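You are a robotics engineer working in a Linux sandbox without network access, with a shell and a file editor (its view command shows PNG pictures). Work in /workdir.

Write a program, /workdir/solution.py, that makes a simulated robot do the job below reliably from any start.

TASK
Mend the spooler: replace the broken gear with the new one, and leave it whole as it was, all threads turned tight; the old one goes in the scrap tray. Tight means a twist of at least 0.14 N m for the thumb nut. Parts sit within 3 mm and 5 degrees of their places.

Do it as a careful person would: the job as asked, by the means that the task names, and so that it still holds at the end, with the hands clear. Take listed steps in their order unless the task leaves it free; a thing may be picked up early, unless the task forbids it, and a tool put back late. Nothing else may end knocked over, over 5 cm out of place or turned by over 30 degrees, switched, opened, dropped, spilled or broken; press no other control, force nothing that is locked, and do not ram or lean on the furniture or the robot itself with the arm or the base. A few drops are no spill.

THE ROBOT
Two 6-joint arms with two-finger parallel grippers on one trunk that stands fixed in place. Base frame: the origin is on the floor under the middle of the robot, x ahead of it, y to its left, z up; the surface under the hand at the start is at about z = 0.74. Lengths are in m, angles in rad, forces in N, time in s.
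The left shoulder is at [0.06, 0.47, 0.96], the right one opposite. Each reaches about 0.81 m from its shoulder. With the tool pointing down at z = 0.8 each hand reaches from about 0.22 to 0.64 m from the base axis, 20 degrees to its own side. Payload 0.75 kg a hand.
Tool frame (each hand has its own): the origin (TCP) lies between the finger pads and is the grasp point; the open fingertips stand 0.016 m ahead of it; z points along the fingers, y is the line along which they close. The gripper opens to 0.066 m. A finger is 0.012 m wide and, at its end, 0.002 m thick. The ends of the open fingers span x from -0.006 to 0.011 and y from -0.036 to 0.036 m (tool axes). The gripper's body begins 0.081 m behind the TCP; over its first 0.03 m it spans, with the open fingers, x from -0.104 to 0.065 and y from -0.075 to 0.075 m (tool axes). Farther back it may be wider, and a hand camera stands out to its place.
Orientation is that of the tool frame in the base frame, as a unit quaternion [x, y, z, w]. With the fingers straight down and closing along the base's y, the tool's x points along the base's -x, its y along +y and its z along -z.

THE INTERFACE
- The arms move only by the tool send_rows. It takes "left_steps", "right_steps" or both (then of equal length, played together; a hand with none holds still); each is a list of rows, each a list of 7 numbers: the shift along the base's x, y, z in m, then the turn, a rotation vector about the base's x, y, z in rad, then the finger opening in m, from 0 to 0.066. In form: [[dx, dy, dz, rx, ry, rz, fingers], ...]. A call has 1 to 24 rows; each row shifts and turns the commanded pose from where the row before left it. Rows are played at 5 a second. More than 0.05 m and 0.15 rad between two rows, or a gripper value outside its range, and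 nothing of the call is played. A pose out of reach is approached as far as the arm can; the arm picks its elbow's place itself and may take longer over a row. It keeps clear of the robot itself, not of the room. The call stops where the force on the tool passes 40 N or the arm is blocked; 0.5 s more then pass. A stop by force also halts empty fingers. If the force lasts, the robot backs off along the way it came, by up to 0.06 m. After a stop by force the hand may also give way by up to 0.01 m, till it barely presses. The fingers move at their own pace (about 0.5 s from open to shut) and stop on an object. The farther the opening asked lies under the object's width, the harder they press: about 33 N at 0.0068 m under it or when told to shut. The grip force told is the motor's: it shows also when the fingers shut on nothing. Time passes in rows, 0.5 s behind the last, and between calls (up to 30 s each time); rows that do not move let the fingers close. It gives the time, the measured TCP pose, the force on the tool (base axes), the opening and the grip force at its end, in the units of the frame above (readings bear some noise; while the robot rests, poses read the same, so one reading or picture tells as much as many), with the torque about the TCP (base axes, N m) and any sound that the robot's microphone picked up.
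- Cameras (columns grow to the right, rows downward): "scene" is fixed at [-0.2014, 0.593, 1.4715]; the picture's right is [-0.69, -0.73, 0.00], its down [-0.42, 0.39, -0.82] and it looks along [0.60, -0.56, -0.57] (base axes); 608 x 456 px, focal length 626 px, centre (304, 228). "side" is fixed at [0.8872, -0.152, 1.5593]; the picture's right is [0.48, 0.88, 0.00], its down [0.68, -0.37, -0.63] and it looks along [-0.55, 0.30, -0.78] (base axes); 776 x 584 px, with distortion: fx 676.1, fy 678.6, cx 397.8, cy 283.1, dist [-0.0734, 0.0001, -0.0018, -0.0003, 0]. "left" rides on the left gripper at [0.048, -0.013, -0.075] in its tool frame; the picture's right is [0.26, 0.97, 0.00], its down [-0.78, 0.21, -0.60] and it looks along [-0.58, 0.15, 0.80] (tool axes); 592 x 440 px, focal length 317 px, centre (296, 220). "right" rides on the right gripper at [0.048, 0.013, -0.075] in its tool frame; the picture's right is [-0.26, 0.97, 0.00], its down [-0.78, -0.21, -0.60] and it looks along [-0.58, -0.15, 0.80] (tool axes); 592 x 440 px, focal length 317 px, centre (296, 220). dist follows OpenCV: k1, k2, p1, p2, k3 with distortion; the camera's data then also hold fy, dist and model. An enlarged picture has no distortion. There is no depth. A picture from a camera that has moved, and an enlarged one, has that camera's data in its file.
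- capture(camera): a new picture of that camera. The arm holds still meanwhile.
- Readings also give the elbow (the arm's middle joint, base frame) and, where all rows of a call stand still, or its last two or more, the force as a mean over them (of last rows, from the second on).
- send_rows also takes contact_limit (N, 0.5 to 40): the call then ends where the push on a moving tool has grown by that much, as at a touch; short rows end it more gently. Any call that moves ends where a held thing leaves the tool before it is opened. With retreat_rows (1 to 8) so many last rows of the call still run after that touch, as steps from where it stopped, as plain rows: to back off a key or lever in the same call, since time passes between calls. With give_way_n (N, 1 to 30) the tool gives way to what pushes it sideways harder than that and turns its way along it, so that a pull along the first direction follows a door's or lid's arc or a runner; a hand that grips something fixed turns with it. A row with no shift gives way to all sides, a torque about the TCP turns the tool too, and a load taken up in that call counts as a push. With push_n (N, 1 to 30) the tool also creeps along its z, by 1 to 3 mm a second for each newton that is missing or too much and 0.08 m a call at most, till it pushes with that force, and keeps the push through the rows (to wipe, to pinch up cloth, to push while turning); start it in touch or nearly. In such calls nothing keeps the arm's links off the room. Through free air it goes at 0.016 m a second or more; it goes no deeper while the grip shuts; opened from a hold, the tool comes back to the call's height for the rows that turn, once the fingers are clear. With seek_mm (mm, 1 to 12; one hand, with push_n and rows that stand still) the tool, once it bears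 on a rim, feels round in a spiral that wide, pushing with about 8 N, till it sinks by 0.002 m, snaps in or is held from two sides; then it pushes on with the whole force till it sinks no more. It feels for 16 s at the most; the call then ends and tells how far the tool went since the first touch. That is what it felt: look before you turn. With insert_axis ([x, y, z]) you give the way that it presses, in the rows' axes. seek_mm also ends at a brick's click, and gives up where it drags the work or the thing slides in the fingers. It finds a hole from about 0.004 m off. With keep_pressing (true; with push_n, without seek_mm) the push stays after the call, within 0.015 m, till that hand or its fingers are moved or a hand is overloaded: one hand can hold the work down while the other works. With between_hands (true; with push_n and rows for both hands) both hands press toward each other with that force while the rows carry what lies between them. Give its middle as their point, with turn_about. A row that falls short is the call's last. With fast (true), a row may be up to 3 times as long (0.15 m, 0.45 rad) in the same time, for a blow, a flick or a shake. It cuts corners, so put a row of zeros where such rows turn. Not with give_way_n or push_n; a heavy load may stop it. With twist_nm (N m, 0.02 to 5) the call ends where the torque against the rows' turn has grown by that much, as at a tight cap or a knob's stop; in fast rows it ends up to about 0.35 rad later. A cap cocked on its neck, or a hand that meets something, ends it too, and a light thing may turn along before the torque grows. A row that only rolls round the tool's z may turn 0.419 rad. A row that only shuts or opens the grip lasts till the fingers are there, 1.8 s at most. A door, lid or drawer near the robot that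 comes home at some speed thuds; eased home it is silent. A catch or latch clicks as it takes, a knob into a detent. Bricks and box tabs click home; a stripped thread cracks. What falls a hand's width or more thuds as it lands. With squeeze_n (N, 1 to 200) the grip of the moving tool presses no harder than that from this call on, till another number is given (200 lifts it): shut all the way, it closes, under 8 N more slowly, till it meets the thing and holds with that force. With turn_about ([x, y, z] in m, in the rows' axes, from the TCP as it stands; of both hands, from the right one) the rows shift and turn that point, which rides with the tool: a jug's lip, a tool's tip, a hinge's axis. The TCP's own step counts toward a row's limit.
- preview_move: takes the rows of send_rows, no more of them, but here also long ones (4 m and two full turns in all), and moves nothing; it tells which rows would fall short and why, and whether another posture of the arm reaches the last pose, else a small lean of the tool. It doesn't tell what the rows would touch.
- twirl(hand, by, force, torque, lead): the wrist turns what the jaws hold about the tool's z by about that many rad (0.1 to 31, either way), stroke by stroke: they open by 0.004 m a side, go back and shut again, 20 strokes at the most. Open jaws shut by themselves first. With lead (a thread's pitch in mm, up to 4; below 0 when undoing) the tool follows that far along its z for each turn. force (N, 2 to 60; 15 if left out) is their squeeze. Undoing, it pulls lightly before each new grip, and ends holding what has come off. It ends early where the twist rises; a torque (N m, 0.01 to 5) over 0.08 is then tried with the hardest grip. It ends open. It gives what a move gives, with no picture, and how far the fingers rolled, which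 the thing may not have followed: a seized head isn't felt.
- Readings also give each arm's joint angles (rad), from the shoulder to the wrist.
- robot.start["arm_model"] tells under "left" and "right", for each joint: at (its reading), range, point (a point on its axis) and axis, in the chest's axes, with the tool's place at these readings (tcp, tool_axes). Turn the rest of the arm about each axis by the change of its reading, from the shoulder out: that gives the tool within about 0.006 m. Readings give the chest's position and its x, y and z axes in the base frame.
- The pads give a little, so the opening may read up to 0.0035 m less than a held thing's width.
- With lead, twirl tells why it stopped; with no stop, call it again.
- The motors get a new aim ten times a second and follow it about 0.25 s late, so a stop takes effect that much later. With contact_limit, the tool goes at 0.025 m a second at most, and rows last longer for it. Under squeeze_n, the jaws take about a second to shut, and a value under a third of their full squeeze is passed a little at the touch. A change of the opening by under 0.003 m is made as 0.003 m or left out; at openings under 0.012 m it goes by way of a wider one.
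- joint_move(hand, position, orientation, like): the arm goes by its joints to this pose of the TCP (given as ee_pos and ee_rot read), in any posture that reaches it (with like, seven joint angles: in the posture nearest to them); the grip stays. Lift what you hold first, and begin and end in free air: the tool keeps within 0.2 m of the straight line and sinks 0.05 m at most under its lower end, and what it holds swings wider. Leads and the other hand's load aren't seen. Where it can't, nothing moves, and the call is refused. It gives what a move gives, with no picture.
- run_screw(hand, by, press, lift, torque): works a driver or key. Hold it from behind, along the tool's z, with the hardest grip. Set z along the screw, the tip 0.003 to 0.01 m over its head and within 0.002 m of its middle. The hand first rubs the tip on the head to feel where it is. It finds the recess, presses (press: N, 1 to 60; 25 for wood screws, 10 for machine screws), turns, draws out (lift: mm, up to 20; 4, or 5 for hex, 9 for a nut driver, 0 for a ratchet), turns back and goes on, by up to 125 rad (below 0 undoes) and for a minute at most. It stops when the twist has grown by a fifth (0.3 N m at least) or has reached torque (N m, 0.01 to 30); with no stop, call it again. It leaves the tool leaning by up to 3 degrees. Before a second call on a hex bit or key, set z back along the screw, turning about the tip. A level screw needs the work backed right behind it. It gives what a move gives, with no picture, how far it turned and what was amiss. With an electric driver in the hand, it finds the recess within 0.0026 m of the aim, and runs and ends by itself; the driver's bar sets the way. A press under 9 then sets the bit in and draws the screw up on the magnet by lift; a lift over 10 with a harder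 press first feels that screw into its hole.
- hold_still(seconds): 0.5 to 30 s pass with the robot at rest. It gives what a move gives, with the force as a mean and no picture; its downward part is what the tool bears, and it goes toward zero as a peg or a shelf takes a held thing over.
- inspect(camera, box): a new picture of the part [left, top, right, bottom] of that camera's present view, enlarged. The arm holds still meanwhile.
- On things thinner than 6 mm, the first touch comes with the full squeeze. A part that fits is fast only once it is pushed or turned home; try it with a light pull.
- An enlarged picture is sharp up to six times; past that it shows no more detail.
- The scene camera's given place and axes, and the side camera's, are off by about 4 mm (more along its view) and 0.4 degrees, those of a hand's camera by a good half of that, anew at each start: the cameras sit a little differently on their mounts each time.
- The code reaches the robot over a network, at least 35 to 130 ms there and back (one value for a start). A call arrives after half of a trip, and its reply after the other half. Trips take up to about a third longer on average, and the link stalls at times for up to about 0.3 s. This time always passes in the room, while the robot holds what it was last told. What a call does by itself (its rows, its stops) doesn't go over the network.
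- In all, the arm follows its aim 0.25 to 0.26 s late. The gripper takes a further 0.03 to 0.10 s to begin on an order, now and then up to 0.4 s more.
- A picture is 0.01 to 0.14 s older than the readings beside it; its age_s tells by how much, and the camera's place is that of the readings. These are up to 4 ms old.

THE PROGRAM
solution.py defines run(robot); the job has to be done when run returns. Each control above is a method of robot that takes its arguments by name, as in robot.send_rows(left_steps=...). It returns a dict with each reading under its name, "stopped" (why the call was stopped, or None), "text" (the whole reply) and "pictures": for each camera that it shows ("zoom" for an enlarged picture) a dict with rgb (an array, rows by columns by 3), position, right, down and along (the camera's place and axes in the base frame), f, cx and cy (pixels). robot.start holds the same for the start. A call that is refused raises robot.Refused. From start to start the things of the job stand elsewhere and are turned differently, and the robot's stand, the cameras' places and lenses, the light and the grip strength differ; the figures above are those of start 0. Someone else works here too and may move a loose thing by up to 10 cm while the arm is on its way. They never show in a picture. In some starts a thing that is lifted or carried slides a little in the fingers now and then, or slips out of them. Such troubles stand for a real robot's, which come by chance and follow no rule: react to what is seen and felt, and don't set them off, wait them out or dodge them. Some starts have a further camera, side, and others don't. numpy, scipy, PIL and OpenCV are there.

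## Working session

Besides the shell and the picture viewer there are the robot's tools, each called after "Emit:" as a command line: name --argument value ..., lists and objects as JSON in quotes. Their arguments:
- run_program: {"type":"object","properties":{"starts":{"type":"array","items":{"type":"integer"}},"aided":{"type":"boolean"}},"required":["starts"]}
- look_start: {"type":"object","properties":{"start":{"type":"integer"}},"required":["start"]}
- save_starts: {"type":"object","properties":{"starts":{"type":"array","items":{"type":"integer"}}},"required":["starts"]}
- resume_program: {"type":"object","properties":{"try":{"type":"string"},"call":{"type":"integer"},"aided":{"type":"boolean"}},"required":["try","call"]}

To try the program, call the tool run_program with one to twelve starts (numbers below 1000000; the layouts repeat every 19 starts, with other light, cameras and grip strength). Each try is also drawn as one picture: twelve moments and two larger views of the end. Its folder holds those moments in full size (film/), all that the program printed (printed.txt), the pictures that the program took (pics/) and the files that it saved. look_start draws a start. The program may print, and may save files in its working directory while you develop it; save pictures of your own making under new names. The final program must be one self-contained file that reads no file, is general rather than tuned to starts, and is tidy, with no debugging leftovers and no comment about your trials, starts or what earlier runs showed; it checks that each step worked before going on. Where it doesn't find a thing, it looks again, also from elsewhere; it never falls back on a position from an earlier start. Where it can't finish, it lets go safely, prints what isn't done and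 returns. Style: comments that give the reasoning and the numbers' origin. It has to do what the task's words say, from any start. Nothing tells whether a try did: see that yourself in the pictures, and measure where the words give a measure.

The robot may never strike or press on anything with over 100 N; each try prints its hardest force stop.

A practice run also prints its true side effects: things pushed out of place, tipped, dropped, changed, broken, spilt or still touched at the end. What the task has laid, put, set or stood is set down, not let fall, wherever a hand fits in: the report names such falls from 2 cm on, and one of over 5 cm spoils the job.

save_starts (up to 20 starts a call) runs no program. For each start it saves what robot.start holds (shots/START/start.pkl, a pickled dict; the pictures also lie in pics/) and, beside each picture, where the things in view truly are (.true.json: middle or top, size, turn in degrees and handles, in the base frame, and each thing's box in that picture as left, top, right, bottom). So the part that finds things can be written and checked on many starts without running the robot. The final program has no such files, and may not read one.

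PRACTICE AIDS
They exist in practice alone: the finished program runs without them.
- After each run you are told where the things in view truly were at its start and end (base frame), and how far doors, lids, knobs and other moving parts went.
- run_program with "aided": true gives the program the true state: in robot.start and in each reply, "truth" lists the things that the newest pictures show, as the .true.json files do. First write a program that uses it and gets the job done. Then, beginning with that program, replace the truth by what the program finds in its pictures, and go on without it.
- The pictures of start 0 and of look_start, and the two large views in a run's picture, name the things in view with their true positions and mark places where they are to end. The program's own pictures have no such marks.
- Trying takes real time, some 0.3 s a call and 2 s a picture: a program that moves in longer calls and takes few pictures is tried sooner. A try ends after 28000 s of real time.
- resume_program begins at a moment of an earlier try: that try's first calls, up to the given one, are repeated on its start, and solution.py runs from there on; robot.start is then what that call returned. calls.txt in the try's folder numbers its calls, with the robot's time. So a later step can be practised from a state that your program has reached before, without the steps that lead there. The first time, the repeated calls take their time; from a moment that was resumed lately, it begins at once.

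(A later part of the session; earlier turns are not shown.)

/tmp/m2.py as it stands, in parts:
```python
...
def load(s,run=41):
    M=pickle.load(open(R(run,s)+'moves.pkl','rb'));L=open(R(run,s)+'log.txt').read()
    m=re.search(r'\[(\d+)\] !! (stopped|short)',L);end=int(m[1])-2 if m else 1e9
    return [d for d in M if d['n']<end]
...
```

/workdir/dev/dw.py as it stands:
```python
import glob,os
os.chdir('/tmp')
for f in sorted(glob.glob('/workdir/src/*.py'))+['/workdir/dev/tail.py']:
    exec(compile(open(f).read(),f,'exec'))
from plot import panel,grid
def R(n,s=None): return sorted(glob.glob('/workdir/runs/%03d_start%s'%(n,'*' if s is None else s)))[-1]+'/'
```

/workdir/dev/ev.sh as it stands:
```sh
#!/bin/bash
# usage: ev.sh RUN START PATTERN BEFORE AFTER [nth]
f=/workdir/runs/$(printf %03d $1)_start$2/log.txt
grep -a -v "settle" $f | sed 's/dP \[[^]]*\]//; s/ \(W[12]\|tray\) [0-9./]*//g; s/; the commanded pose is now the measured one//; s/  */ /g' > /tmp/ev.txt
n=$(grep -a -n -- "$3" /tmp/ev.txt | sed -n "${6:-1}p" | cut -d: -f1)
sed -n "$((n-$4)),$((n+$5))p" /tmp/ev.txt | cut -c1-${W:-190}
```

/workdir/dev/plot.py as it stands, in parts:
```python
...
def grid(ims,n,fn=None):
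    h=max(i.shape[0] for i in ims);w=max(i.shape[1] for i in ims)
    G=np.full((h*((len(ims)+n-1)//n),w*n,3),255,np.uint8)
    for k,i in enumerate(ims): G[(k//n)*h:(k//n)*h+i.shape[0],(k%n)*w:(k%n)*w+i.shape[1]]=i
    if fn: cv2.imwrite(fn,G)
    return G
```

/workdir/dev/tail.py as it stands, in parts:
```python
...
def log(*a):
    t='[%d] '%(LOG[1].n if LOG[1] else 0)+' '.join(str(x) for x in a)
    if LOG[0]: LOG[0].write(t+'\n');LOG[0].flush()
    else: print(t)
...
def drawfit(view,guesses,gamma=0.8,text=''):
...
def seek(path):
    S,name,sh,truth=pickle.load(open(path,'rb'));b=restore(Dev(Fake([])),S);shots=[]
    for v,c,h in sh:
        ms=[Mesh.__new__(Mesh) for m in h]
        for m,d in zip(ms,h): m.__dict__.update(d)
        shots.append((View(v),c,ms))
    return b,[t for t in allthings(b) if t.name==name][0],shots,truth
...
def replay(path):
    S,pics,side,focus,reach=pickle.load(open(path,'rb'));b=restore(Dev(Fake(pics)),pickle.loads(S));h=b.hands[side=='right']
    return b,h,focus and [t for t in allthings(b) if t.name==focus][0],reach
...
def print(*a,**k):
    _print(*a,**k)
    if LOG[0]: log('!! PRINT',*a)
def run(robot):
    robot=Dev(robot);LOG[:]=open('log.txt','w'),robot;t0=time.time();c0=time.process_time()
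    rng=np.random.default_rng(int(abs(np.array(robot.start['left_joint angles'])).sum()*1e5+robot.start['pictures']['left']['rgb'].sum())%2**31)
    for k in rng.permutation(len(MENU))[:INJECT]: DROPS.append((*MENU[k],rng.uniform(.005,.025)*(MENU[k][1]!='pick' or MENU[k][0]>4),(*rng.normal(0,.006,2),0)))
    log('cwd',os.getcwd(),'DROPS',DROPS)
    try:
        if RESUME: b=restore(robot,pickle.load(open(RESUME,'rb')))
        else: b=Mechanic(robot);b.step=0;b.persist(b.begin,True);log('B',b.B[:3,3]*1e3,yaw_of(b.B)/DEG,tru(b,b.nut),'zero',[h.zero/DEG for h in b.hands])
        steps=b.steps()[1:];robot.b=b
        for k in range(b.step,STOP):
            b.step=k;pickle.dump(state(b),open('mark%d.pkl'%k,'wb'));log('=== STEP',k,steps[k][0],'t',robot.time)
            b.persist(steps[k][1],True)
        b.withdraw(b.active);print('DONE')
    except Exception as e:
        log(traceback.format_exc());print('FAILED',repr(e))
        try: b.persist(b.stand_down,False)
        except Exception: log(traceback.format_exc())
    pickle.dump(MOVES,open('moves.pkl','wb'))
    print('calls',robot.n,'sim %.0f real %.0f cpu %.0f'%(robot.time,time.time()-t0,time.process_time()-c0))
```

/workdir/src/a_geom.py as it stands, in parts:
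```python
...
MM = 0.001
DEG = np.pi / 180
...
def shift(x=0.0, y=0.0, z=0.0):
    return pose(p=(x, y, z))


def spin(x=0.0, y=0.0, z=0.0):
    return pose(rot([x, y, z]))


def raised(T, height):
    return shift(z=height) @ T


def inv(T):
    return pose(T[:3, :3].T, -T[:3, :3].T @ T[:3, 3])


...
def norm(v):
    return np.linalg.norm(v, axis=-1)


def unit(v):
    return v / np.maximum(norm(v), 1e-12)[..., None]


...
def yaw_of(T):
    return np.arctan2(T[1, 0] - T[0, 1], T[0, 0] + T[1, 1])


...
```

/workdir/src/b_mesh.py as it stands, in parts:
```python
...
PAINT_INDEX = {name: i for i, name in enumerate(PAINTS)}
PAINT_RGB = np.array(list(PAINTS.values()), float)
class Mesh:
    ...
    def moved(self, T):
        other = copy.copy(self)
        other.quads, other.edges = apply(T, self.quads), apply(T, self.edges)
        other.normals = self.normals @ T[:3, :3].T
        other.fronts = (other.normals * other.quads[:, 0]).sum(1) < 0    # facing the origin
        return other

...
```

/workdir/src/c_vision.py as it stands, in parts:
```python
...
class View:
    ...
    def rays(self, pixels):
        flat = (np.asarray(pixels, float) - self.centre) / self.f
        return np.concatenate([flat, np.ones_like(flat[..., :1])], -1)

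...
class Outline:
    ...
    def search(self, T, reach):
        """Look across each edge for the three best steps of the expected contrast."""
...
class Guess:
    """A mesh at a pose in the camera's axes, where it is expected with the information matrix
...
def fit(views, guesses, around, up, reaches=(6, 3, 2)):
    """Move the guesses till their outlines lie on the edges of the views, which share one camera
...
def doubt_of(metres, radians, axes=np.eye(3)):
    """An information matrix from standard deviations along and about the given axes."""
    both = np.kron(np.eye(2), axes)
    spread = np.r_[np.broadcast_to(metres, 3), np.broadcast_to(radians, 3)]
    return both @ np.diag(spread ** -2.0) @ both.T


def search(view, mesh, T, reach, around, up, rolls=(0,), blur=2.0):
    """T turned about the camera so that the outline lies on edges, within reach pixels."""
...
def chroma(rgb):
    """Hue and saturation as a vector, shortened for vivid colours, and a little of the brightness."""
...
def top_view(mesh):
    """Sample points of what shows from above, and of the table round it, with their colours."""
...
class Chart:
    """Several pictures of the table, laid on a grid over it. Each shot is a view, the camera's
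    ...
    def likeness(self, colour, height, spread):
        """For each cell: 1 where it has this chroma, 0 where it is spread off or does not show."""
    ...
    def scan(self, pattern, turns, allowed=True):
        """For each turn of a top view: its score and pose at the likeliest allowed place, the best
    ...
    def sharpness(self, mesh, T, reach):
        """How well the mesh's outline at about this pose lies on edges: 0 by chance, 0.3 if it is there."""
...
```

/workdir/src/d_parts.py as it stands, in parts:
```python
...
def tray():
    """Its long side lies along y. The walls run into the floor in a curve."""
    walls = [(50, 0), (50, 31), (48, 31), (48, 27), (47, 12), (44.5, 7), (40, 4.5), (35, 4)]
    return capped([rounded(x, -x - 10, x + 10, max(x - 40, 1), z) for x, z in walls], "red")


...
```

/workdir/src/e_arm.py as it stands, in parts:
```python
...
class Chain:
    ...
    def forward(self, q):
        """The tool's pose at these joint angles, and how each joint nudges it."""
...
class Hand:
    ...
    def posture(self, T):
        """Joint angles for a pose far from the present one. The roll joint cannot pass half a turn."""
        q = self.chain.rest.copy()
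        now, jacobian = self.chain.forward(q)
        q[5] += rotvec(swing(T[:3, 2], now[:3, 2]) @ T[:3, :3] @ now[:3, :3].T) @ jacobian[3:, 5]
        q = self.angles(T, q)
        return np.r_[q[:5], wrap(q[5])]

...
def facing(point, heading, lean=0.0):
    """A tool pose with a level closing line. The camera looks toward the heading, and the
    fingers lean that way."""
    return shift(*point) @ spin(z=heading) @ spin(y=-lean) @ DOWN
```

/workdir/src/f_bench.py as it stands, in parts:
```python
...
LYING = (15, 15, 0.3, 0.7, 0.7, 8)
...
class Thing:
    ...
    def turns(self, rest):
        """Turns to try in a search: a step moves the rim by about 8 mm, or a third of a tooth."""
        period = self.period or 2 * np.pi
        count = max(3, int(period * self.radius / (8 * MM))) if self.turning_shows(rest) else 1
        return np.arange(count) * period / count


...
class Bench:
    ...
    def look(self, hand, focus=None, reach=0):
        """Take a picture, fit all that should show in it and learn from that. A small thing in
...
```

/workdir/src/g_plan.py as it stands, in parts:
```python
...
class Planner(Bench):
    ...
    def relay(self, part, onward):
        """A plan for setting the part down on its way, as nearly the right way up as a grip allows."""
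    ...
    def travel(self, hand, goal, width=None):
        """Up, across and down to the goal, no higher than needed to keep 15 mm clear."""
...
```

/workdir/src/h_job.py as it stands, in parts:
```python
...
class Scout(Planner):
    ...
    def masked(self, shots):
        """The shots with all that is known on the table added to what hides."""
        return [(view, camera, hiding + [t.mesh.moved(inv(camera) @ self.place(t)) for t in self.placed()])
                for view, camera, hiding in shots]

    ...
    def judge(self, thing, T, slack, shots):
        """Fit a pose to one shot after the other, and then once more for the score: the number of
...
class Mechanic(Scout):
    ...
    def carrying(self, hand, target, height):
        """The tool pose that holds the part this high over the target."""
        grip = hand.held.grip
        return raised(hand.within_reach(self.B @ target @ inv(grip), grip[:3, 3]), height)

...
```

View /tmp/v.png

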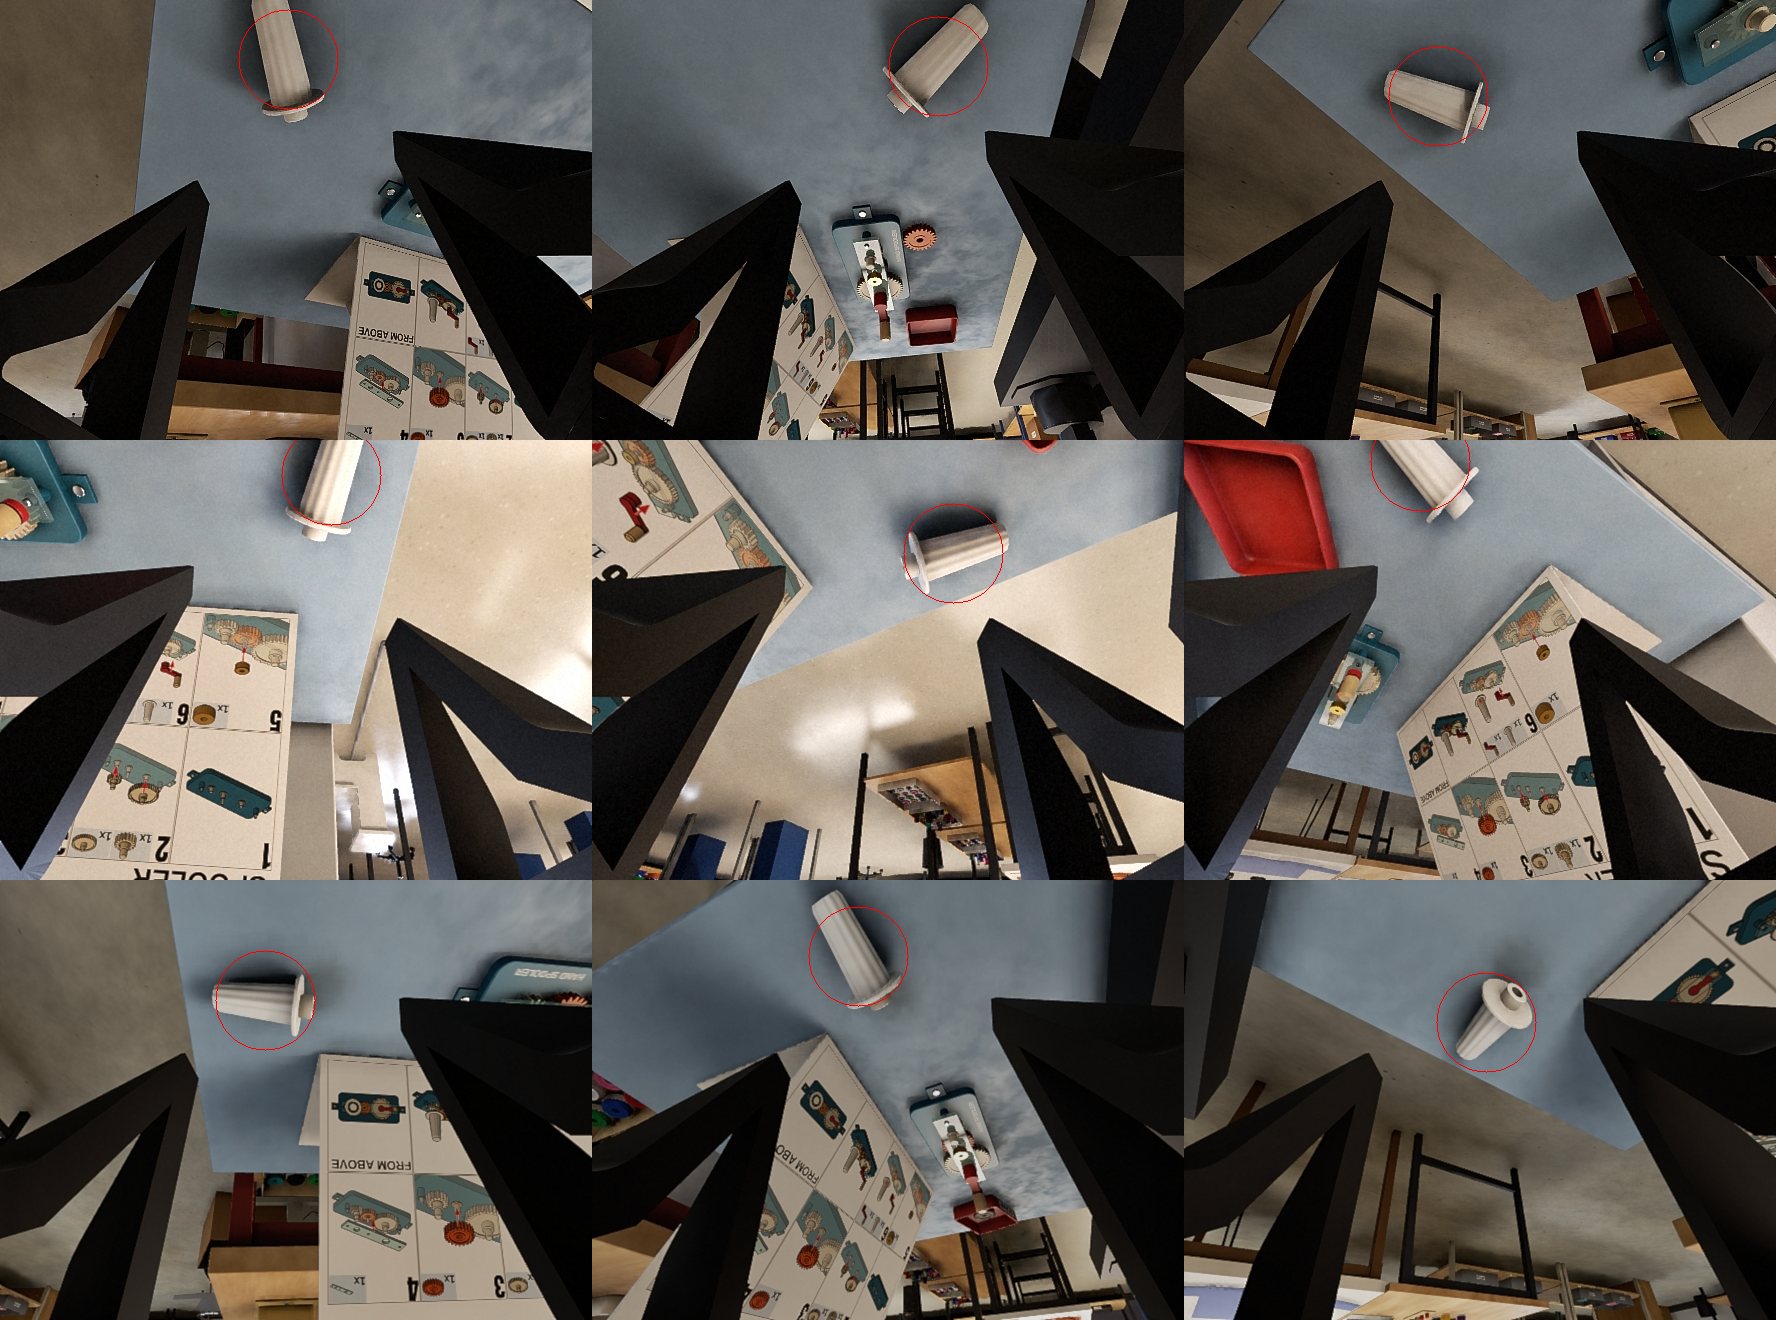

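```bash
cd /workdir && cat > /tmp/n.py <<'E'
from dw import *
ims=[]
for s,n in((24,'0114'),(27,'0112'),(31,'1087'),(25,'1069'),(27,'0146'),(31,'1174')):
    b,t,shots,truth=seek(R(53,s)+'seek%s_cone.pkl'%n);c=Chart(b.masked(shots),b.B[2,3]);rest=t.rests[2];m=t.mesh.moved(rest)
    pat=top_view(m);r=c.scan(pat,t.turns(rest));near=norm(Chart.GRID-truth['centre'][:2])<.07;r2=c.scan(pat,t.turns(rest),near)
    print(s,truth['centre'],len(t.turns(rest)),[('%.2f'%x,np.round(T[:2,3],2)) for x,T in r[:3]],'near',['%.2f %.2f'%(x,c.sharpness(m,T,6)) for x,T in r2[:3]])
    L=c.likeness(chroma(PAINT_RGB[PAINT_INDEX['white']]),.03,max(norm(chroma(PAINT_RGB[PAINT_INDEX['white']])-Chart.TABLE),.08))
    im=np.dstack([np.clip(L*170+85,0,255),np.clip(L*170+85,0,255),b.bare*255]).astype(np.uint8)[::-1,::-1];ims.append(cv2.resize(im,None,fx=2,fy=2,interpolation=0))
print(chroma(PAINT_RGB[PAINT_INDEX['white']]),Chart.TABLE)
grid(ims,3,'/tmp/v.png')
E
dev/py /tmp/n.py | sed 's/array//g'; sed -n 1,12p dev/plot.py | cut -c1-200
```

```text
24 [0.322, -0.271, 0.763] 49 [('0.73', ([0.2, 0.3])), ('0.72', ([0.2, 0.3])), ('0.72', ([0.2, 0.3]))] near ['0.61 0.65', '0.59 0.21', '0.59 0.16']
27 [0.348, 0.42, 0.763] 49 [('0.61', ([0.7, 0.4])), ('0.61', ([0.7, 0.4])), ('0.60', ([0.7, 0.4]))] near ['0.57 -0.11', '0.56 -0.10', '0.56 -0.11']
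31 [0.378, -0.397, 0.763] 49 [('0.60', ([0.3, 0.2])), ('0.60', ([0.2, 0.2])), ('0.59', ([0.3, 0.2]))] near ['0.53 0.59', '0.51 0.56', '0.49 0.23']
25 [0.536, 0.41, 0.763] 49 [('0.60', ([0.7, 0.4])), ('0.60', ([0.7, 0.1])), ('0.59', ([0.7, 0.2]))] near ['0.50 0.72', '0.50 0.31', '0.46 0.04']
27 [0.348, 0.42, 0.763] 49 [('0.63', ([0.7, 0.5])), ('0.62', ([0.6, 0.5])), ('0.61', ([0.7, 0.5]))] near ['0.55 -0.04', '0.55 -0.10', '0.54 -0.08']
31 [0.378, -0.397, 0.763] 49 [('0.59', ([0.7, 0.3])), ('0.59', ([0.7, 0.3])), ('0.59', ([0.7, 0.3]))] near ['0.54 0.68', '0.53 0.68', '0.51 0.25']
[ 0.  -0.   0.6] [-0.2 -0.   0.6]
import numpy as np,cv2
def panel(series,title='',W=500,H=320):
    im=np.full((H,W,3),255,np.uint8)
    xs=np.concatenate([s[0] for s in series]);ys=np.concatenate([s[1] for s in series])
    x0,x1,y0,y1=xs.min(),xs.max(),ys.min(),ys.max()
    if x1==x0:x1+=1
    if y1==y0:y1+=1
    cols=[(200,0,0),(0,0,220),(0,150,0),(150,0,150),(0,140,200),(0,0,0)]
    f=lambda x,y:(int(45+(x-x0)/(x1-x0)*(W-55)),int(H-25-(y-y0)/(y1-y0)*(H-45)))
    for t in np.linspace(0,1,5):
        x=x0+t*(x1-x0);y=y0+t*(y1-y0)
        cv2.line(im,f(x,y0),f(x,y1),(220,220,220));cv2.line(im,f(x0,y),f(x1,y),(220,220,220))
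```

View /tmp/v.png

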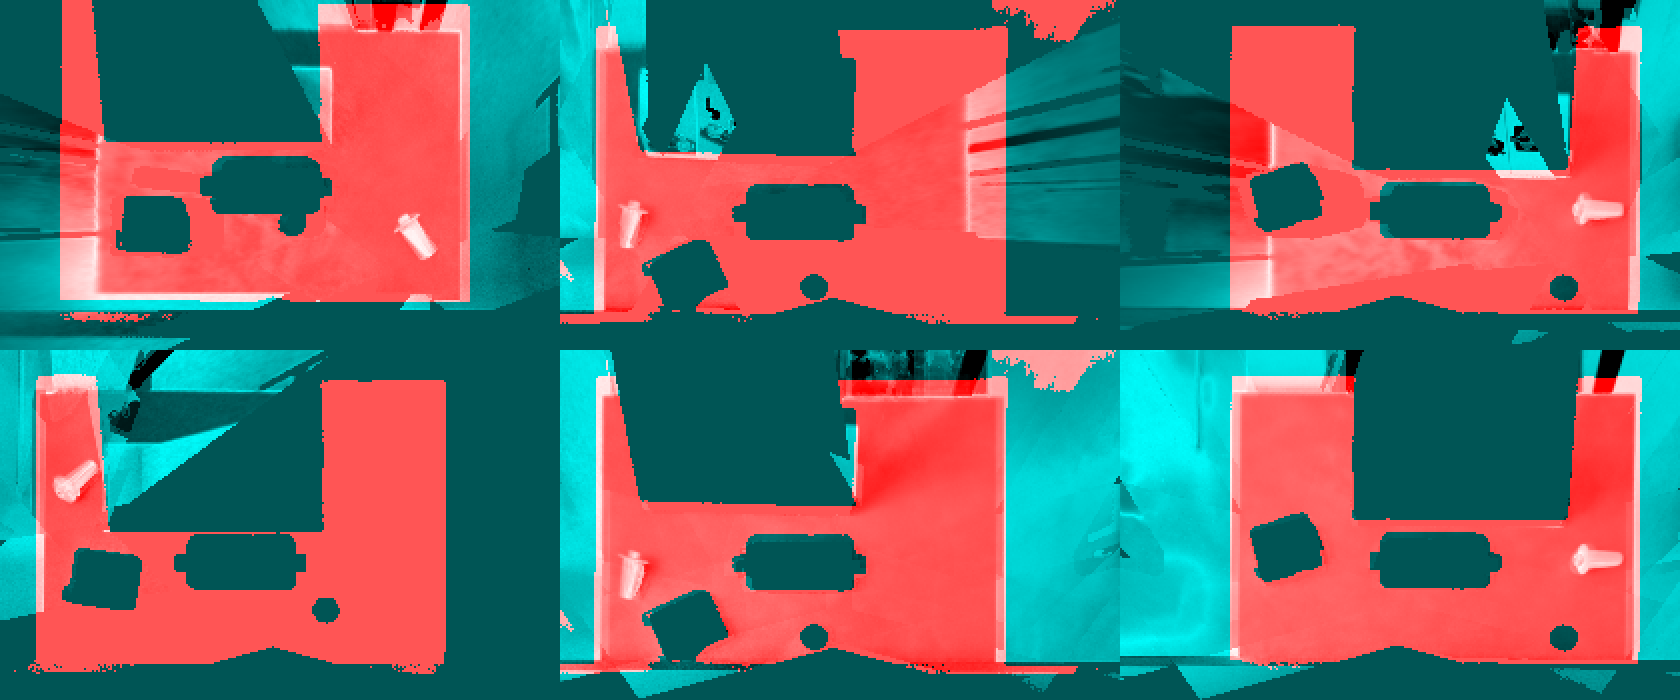

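```bash
cd /workdir && W=210 dev/ev.sh 53 29 "short" 22 12 3 | cut -c1-210; cat > /tmp/s.py <<'E'
import re,glob,numpy as np,collections
D=collections.defaultdict(list)
for f in glob.glob('/workdir/runs/05[0-3]_start*/log.txt')+glob.glob('/workdir/runs/04[6-9]_start*/log.txt'):
    L=open(f,errors='ignore').read().split('\n')
    for a,b in zip(L,L[1:]):
        m=re.search(r"found (\w+) \('\[([-\d ]+)\] tilt (\d+)', (\w+)\) \[([-\d., ]+)\]",b);j=re.search(r'judged \w+ \d+ (-?\d+) ([\d.]+)',a)
        if m and j:
            e=np.linalg.norm(np.array(m[2].split(),float)-1e3*np.array(m[5].split(','),float))
            D[m[1],m[4][0].replace('T','L'),e<30].append((int(j[1]),float(j[2]),int(f[14:17])))
for k in sorted(D):
    v=D[k];print(k,len(v),sorted(v)[:7] if k[2] else sorted(v)[::-1][:7],'minsup',min(x[1] for x in v))
E
dev/py /tmp/s.py
```

```text
[589] plan nut NONE 0.0s
[589] plan nut NONE 0.0s
[589] plan nut right [ 517 -304 759] hd 0 lean 14 s0.451 c19 0.0s
[590] travel r [ 517 -304 779] hd 0 lean 14 calls 1 miss [-2.1 1.9 -0.8 -0.2 0.2 0.3]
[592] look r nut OK 0.6s nut 0.36/232 | d [-0. -0.1 0. 0.1 0.1 -0.1] inhand [ 3.5 -0.2 11.2]
[601] advance left 4.6 xy [-0.4 -0.6] z/F 15.1/1 12.4/-0 10.4/1 9.4/0 7.3/0 5.1/3 4.7/5 4.6/10
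[605] look r nut OK 0.1s nut 0.52/103 | d [ 0.1 0.5 -0. -0.1 -0.1 -0.3]
[605] plan nut NONE 0.0s
[605] plan nut NONE 0.1s
[605] plan nut NONE 0.1s
[605] plan nut right [ 516 -311 756] hd 90 lean 47 s0.484 c32 -> [ 340 -220 757] hd 90 lean 43 s0.499 c44 0.1s
[607] travel r [ 516 -363 803] hd 90 lean 47 calls 2 miss [-0.4 -0.1 -0.2 0. 0.1 0. ]
[608] look r nut OK 0.5s plate 0.58/56 new 0.25/14 cover 0.45/32 nut 0.39/61 cone 0.22/44 | d [ 0. 1.9 0. -0.1 0. 0.1]
[611] look r nut NOT SEEN 0.6s plate 0.62/70 new 0.27/16 cover 0.46/31 nut 0.29/204 cone 0.31/31 | d [-0.1 -2. 0.1 -0.3 -0. -1. ]
[612] look r nut OK 0.5s plate 0.63/71 new 0.31/16 cover 0.48/31 nut 0.41/96 cone 0.32/32 | d [ 0.2 -0.5 0.1 -0.1 -0. -1.1]
[618] advance left 0.2 xy [ 0. -0.1] z/F 18.7/1 15.7/1 12.9/1 10.4/1 7.6/1 4.4/1 0.2/1
[621] grip w 20.5 force 31.8 {}
[624] look r nut OK 2.2s plate 0.68/76 cone 0.33/32 nut 0.38/241 | d [ 1.1 0. -0.9 -0. 0.6 -0.3] inhand [ 3.1 0. 10.1]
[624] plan nut NONE 0.0s
[624] plan nut NONE 0.0s
[624] plan nut NONE 0.0s
[624] plan nut right [ 356 -220 756] hd 90 lean 43 s0.508 c38 0.0s
[626] !! short: out of reach, approached as far as the arm can: row 16 (row 16: joint 5 at its end (1 is at the shoulder); short by 0.018 m and 0.14 rad)
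[626] !! PRINT Trying again: the right arm stopped: out of reach
[626] !! RECOVER
[628] !! short: out of reach, approached as far as the arm can: row 1 (row 1: joint 5 at its end (1 is at the shoulder); short by 0.004 m and 0.017 rad)
[628] !! PRINT Trying again: the right arm stopped: out of reach
[628] !! RECOVER
[630] !! short: out of reach, approached as far as the arm can: row 1 (row 1: joint 5 at its end (1 is at the shoulder); short by 0.006 m and 0.0 rad)
[630] !! PRINT Trying again: the right arm stopped: out of reach
[630] !! RECOVER
[632] !! short: out of reach, approached as far as the arm can: row 1 (row 1: joint 5 at its end (1 is at the shoulder); short by 0.009 m and 0.0 rad)
[632] !! PRINT Trying again: the right arm stopped: out of reach
[632] !! RECOVER
[634] !! short: out of reach, approached as far as the arm can: row 1 (row 1: joint 5 at its end (1 is at the shoulder); short by 0.008 m and 0.0 rad)
('cone', 'F', np.False_) 5 [(47, 0.36, 53), (37, 0.36, 53), (21, 0.45, 53), (17, 0.41, 53), (15, 0.39, 53)] minsup 0.36
('cone', 'F', np.True_) 1 [(192, 0.79, 53)] minsup 0.79
('cone', 'L', np.True_) 28 [(66, 0.35, 51), (70, 0.35, 51), (71, 0.35, 51), (74, 0.36, 51), (76, 0.36, 51), (77, 0.36, 51), (78, 0.36, 51)] minsup 0.35
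('cover', 'L', np.True_) 9 [(159, 0.44, 53), (170, 0.46, 53), (175, 0.43, 52), (177, 0.45, 51), (198, 0.49, 52), (201, 0.51, 51), (203, 0.49, 53)] minsup 0.43
('crank', 'F', np.True_) 1 [(230, 0.68, 51)] minsup 0.68
('crank', 'L', np.True_) 16 [(169, 0.51, 53), (192, 0.52, 53), (200, 0.56, 52), (208, 0.61, 53), (216, 0.58, 53), (219, 0.6, 51), (230, 0.58, 53)] minsup 0.51
('new', 'L', np.True_) 41 [(172, 0.59, 52), (210, 0.67, 51), (248, 0.46, 53), (291, 0.64, 51), (342, 0.55, 53), (347, 0.55, 53), (393, 0.6, 51)] minsup 0.46
('nut', 'F', np.True_) 1 [(76, 0.57, 51)] minsup 0.57
('nut', 'L', np.True_) 43 [(25, 0.36, 52), (52, 0.53, 53), (60, 0.49, 52), (66, 0.48, 53), (68, 0.72, 52), (78, 0.6, 53), (83, 0.54, 52)] minsup 0.36
('old', 'F', np.True_) 2 [(115, 0.39, 51), (170, 0.46, 51)] minsup 0.39
('old', 'L', np.True_) 1 [(259, 0.5, 52)] minsup 0.5
('tray', 'L', np.True_) 40 [(95, 0.3, 53), (123, 0.32, 52), (184, 0.45, 51), (186, 0.45, 51), (192, 0.46, 51), (203, 0.36, 53), (221, 0.37, 52)] minsup 0.3
```

```bash
cd /workdir && cat > /tmp/n.py <<'E'
from dw import *
np.set_printoptions(precision=2)
b,h,f,r=replay(R(53,29)+'look0624.pkl');print(h.chain.low,h.chain.high,h.q,h.zero)
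T=facing((.356,-.22,.756),90*DEG,43*DEG)
for z in (0,.02,.05,.1,.15,.2): print(z,h.posture(raised(T,z)))
M=pickle.load(open(R(53,29)+'moves.pkl','rb'));print([ (m['n'],m['q1']) for m in M if 620<m['n']<630])
E
dev/py /tmp/n.py; grep -a -h "judged tray" runs/05[23]_start*/log.txt | awk '{print $4,$5,$6}' | awk 'NR%2==0{printf "%s/%s ",$2,$3}'; echo; grep -a "judged tray\|found tray" runs/05[23]_start*/log.txt | grep -B1 -A1 " 0\.\(2.\|3[0-3]\) \[[^|]*|[^|]*|[^|]*TRUE\| [0-9]* 0\.\(2.\|3[0-3]\) \[[^|]*TRUE" | cut -c6-170 | head -30
```

```text
[-3.05 -1.82  0.03 -3.05 -1.83 -3.05] [3.05 1.22 3.11 3.05 2.2  3.05] [ 0.03  0.78  1.62  1.02  1.07 -2.2 ] [ 0.01  0.01 -0.01 -0.01 -0.04 -0.03]
0 [ 0.36  0.55  2.22  1.53  0.73 -2.56]
0.02 [ 0.36  0.48  2.24  1.46  0.73 -2.47]
0.05 [ 0.36  0.39  2.24  1.36  0.75 -2.33]
0.1 [ 0.36  0.23  2.23  1.18  0.8  -2.1 ]
0.15 [ 0.36  0.1   2.19  1.03  0.87 -1.89]
0.2 [ 0.36 -0.    2.12  0.92  0.97 -1.7 ]
[(621, array([ 0.03,  0.78,  1.62,  1.02,  1.07, -2.2 ])), (624, array([ 0.03,  0.34,  1.26,  0.81,  1.56, -1.54]))]
347/0.43 360/0.44 221/0.37 325/0.42 291/0.42 312/0.43 258/0.40 123/0.32 338/0.43 376/0.45 333/0.44 255/0.39 300/0.41 281/0.40 347/0.45 330/0.42 334/0.43 272/0.40 203/0.36 368/0.44 343/0.44 323/0.42 251/0.39 95/0.30 296/0.41 
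052_start13/log.txt:[66] judged tray 1 301 0.41 [371 326 753] tilt 0 L TRUE [0.374, 0.324, 0.755] y-65.0 t0
052_start13/log.txt:[66] judged tray 2 312 0.43 [371 325 753] tilt 0 L | 46 0.28 [374 318 753] tilt 0 L TRUE [0.374, 0.324, 0.755] y-65.0 t0
052_start13/log.txt:[66] found tray ('[371 325 753] tilt 0', True) [0.374, 0.324, 0.755] y-65.0 t0 3s

052_start3/log.txt:[69] judged tray 1 392 0.43 [403 181 753] tilt 0 L TRUE [0.398, 0.185, 0.755] y-80.0 t0
052_start3/log.txt:[69] judged tray 2 333 0.44 [402 181 753] tilt 0 L | 31 0.27 [408 200 753] tilt 0 L TRUE [0.398, 0.185, 0.755] y-80.0 t0
052_start3/log.txt:[69] found tray ('[402 181 753] tilt 0', True) [0.398, 0.185, 0.755] y-80.0 t0 3s

053_start22/log.txt:[68] judged tray 1 430 0.45 [402 181 753] tilt 0 L TRUE [0.398, 0.185, 0.755] y-80.0 t0
053_start22/log.txt:[68] judged tray 2 347 0.45 [402 182 753] tilt 0 L | 36 0.27 [411 192 753] tilt 0 L TRUE [0.398, 0.185, 0.755] y-80.0 t0
053_start22/log.txt:[68] found tray ('[402 182 753] tilt 0', True) [0.398, 0.185, 0.755] y-80.0 t0 3s

053_start24/log.txt:[66] judged tray 1 426 0.45 [345 249 756] tilt 0 L TRUE [0.339, 0.252, 0.755] y-91.0 t0
053_start24/log.txt:[66] judged tray 2 334 0.43 [345 249 756] tilt 0 L | 12 0.26 [352 260 756] tilt 0 L TRUE [0.339, 0.252, 0.755] y-91.0 t0
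053_start24/log.txt:[66] found tray ('[345 249 756] tilt 0', True) [0.339, 0.252, 0.755] y-91.0 t0 3s

053_start29/log.txt:[66] judged tray 1 318 0.41 [472 183 755] tilt 0 L TRUE [0.467, 0.183, 0.755] y-118.0 t0
053_start29/log.txt:[66] judged tray 2 368 0.44 [473 184 755] tilt 0 L | 50 0.28 [477 171 755] tilt 0 L TRUE [0.467, 0.183, 0.755] y-118.0 t0
053_start29/log.txt:[66] found tray ('[473 184 755] tilt 0', True) [0.467, 0.183, 0.755] y-118.0 t0 3s
053_start31/log.txt:[64] judged tray 1 479 0.48 [397 225 754] tilt 0 L TRUE [0.389, 0.226, 0.755] y-74.0 t0
053_start31/log.txt:[64] judged tray 2 343 0.44 [396 224 754] tilt 0 L | 31 0.27 [404 236 754] tilt 0 L TRUE [0.389, 0.226, 0.755] y-74.0 t0
053_start31/log.txt:[64] found tray ('[396 224 754] tilt 0', True) [0.389, 0.226, 0.755] y-74.0 t0 2s
```

```bash
cd /workdir && cat > /tmp/n.py <<'E'
from dw import *
np.set_printoptions(precision=2)
b,h,f,r=replay(R(53,29)+'look0624.pkl');b.look(h,f,r)
c=b.relay(b.nut,b.B[:3,3]);goal=b.carrying(h,c[2],.02)
def fo(path,**k): print('follow',len(path),np.array(path)[[0,len(path)//2,-1]],h.chain.forward(path[-1])[0][:3,3]);h.q=path[-1]
h.follow=fo
b.travel(h,goal)
E
dev/py /tmp/n.py; grep -a -B1 -A3 "judged tray 2 \(123\|95\) " runs/05[23]_start*/log.txt | cut -c6-170; sed -n 620,630p runs/053_start29/calls.txt | cut -c1-200
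```

```text
[0] look r nut OK 2.0s dP [-0.14  0.18  0.05 -0.02 -0.02 -0.02] plate 0.68/76 tray 0.72/27 cone 0.33/32 W1 0.45/35 nut 0.38/241 | d [ 1.15  0.02 -0.94 -0.02  0.55 -0.28] inhand [ 3.05  0.   10.11]
[0] plan nut NONE 0.0s
[0] plan nut NONE 0.0s
[0] plan nut right [ 356 -220  756] hd 90 lean 43 s0.508 c38 0.0s
follow 16 [[ 0.03  0.73  1.63  1.    1.08 -2.16]
 [ 0.03  0.44  1.55  0.87  1.3  -1.84]
 [ 0.03  0.34  1.26  0.82  1.57 -1.54]] [ 0.51 -0.31  1.08]
follow 12 [[ 0.1   0.35  1.24  0.71  1.63 -1.48]
 [ 0.54  0.41  1.13  0.03  1.96 -1.12]
 [ 0.91  0.45  1.04 -0.53  2.24 -0.82]] [ 0.35 -0.23  1.08]
follow 21 [[ 0.91  0.45  1.1  -0.51  2.19 -0.79]
 [ 0.91  0.55  1.42 -0.43  1.82 -0.58]
 [ 0.91  0.81  1.47 -0.42  1.53 -0.45]] [ 0.35 -0.23  0.78]
[0] travel r [ 356 -220  776] hd 90 lean 43 calls 0 miss [ 0.  0. -0.  0.  0.  0.]
052_start16/log.txt-[67] judged tray 1 161 0.37 [235 191 754] tilt 0 L TRUE [0.232, 0.193, 0.755] y-109.0 t0
052_start16/log.txt:[67] judged tray 2 123 0.32 [235 193 754] tilt 0 L | -46 0.22 [252 188 755] tilt 0 L TRUE [0.232, 0.193, 0.755] y-109.0 t0
052_start16/log.txt-[67] found tray ('[235 193 754] tilt 0', True) [0.232, 0.193, 0.755] y-109.0 t0 2s
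052_start16/log.txt-[69] travel l [366 203 865] hd -41 lean 10 calls 2 miss [-0.6 -0.3  0.2  0.1 -0.   0.1]
052_start16/log.txt-[70] look l plate OK 0.4s dP [ 0.6  0.6  0.3 -0.1  0.1 -0. ] plate 0.37/165 crank 0.52/35 W1 0.60/110

053_start35/log.txt-[70] judged tray 1 143 0.35 [236 191 754] tilt 0 L TRUE [0.232, 0.193, 0.755] y-109.0 t0
053_start35/log.txt:[70] judged tray 2 95 0.30 [236 193 754] tilt 0 L | -54 0.22 [252 184 754] tilt 0 L TRUE [0.232, 0.193, 0.755] y-109.0 t0
053_start35/log.txt-[70] found tray ('[236 193 754] tilt 0', True) [0.232, 0.193, 0.755] y-109.0 t0 2s
053_start35/log.txt-[72] travel l [368 203 864] hd -41 lean 10 calls 2 miss [-0.3  0.4 -0.7 -0.1 -0.2  0.1]
053_start35/log.txt-[73] look l plate OK 0.3s dP [ 0.6  0.4  0.2 -0.1  0.1 -0.1] plate 0.34/166 crank 0.46/20 W1 0.53/118
620 882.7 s send_rows
621 883.5 s send_rows
622 885.3 s send_rows
623 885.5 s capture
624 885.6 s inspect
625 896.3 s send_rows
626 900.2 s send_rows
627 901.0 s send_rows
628 901.8 s send_rows
629 902.6 s send_rows
630 903.5 s send_rows
```

```bash
cd /workdir && cat > /tmp/n.py <<'E'
from dw import *
import glob
ims=[]
for r,s in((53,35),(52,16),(53,29)):
    f=sorted(glob.glob(R(r,s)+'seek*tray.pkl'))[1];b,t,shots,truth=seek(f);shots=b.masked(shots)
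    T=inv(b.B)@shift(*truth['centre'][:2],b.B[2,3])@spin(z=(truth['yaw']+90)*DEG);T=shift(*T[:2,3])@spin(z=yaw_of(T))
    s_,sup,T,_=b.judge(t,T,LYING,shots);print(s_,sup)
    for v,c,h in shots:
        g=Guess(t.mesh,inv(c)@b.B@T,doubt_of(2*MM,1*DEG));fit([v],[g],h,c[2,:3],(10,5,3,2));ims.append(drawfit(v,[g],text='%.2f'%g.support))
grid(ims,3,'/tmp/v.png')
E
dev/py /tmp/n.py
```

```text
99.11287253563795 0.3033984551132148
121.61161150294082 0.3151566404151951
368.8082909453763 0.4455505254217266
```

View /tmp/v.png

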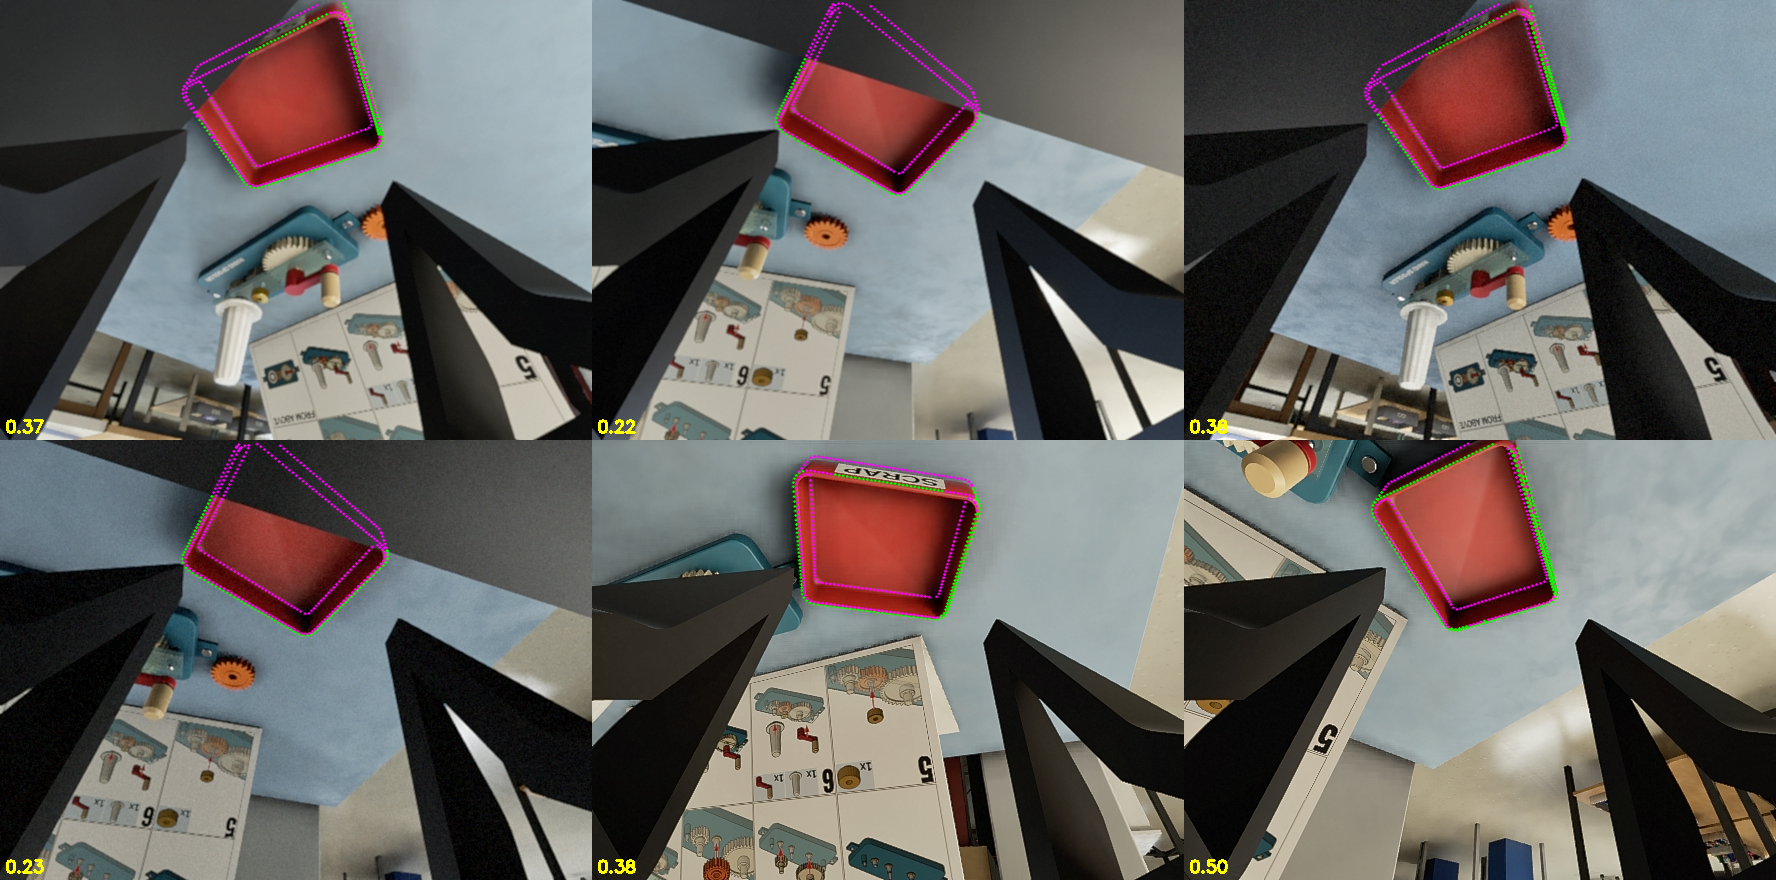

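```bash
cd /workdir && cat > /tmp/n.py <<'E'
from dw import *
import glob
np.set_printoptions(precision=3)
for r,s,lines in((53,35,[[(40,150),(185,130)],[(30,10),(590,171)]]),(52,16,[None,None])):
    f=sorted(glob.glob(R(r,s)+'seek*tray.pkl'))[1];b,t,shots,truth=seek(f);P=[]
    for v,c,h in shots:
        # pixels where the red tray borders on the grey stand
        rgb=v.rgb.astype(int);red=(rgb[...,0]>1.6*rgb[...,1])&(rgb[...,0]>50);grey=(abs(rgb[...,0]-rgb[...,2])<14)&(rgb.max(2)<110)&(rgb.max(2)>25)
        e=cv2.dilate(np.uint8(red),np.ones((3,3)))&cv2.dilate(cv2.erode(np.uint8(grey),np.ones((9,9))),np.ones((11,11)))
        px=np.argwhere(e)[:,::-1];d=unit(v.rays(px)@c[:3,:3].T);sl=d[:,0]/-d[:,2]
        P.append((c[0,3],c[2,3],np.median(sl)));print(len(px),c[:3,3],np.percentile(sl,[10,50,90]))
    (x1,z1,s1),(x2,z2,s2)=P;z=(x1+s1*z1-x2-s2*z2)/(s1-s2);print('edge',x1+s1*(z1-z),z,[x1+s1*(z1-zz) for zz in(.8,.826)],[x2+s2*(z2-zz) for zz in(.8,.826)])
E
dev/py /tmp/n.py
```

```text
313 [0.162 0.283 0.98 ] [0.115 0.119 0.165]
287 [0.12  0.174 0.979] [0.412 0.416 1.374]
edge 0.1797630924193685 0.8344930800970441 [np.float64(0.18386716877482218), np.float64(0.18077362117218465)] [np.float64(0.19409947196958022), np.float64(0.18329307638945785)]
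103 [0.164 0.281 0.978] [0.103 0.106 1.025]
69 [0.121 0.177 0.978] [0.407 0.411 0.414]
edge 0.17908131623240023 0.835600995177671 [np.float64(0.1828539481006956), np.float64(0.18009873218366412)] [np.float64(0.19370840154733426), np.float64(0.18302599740974396)]
```

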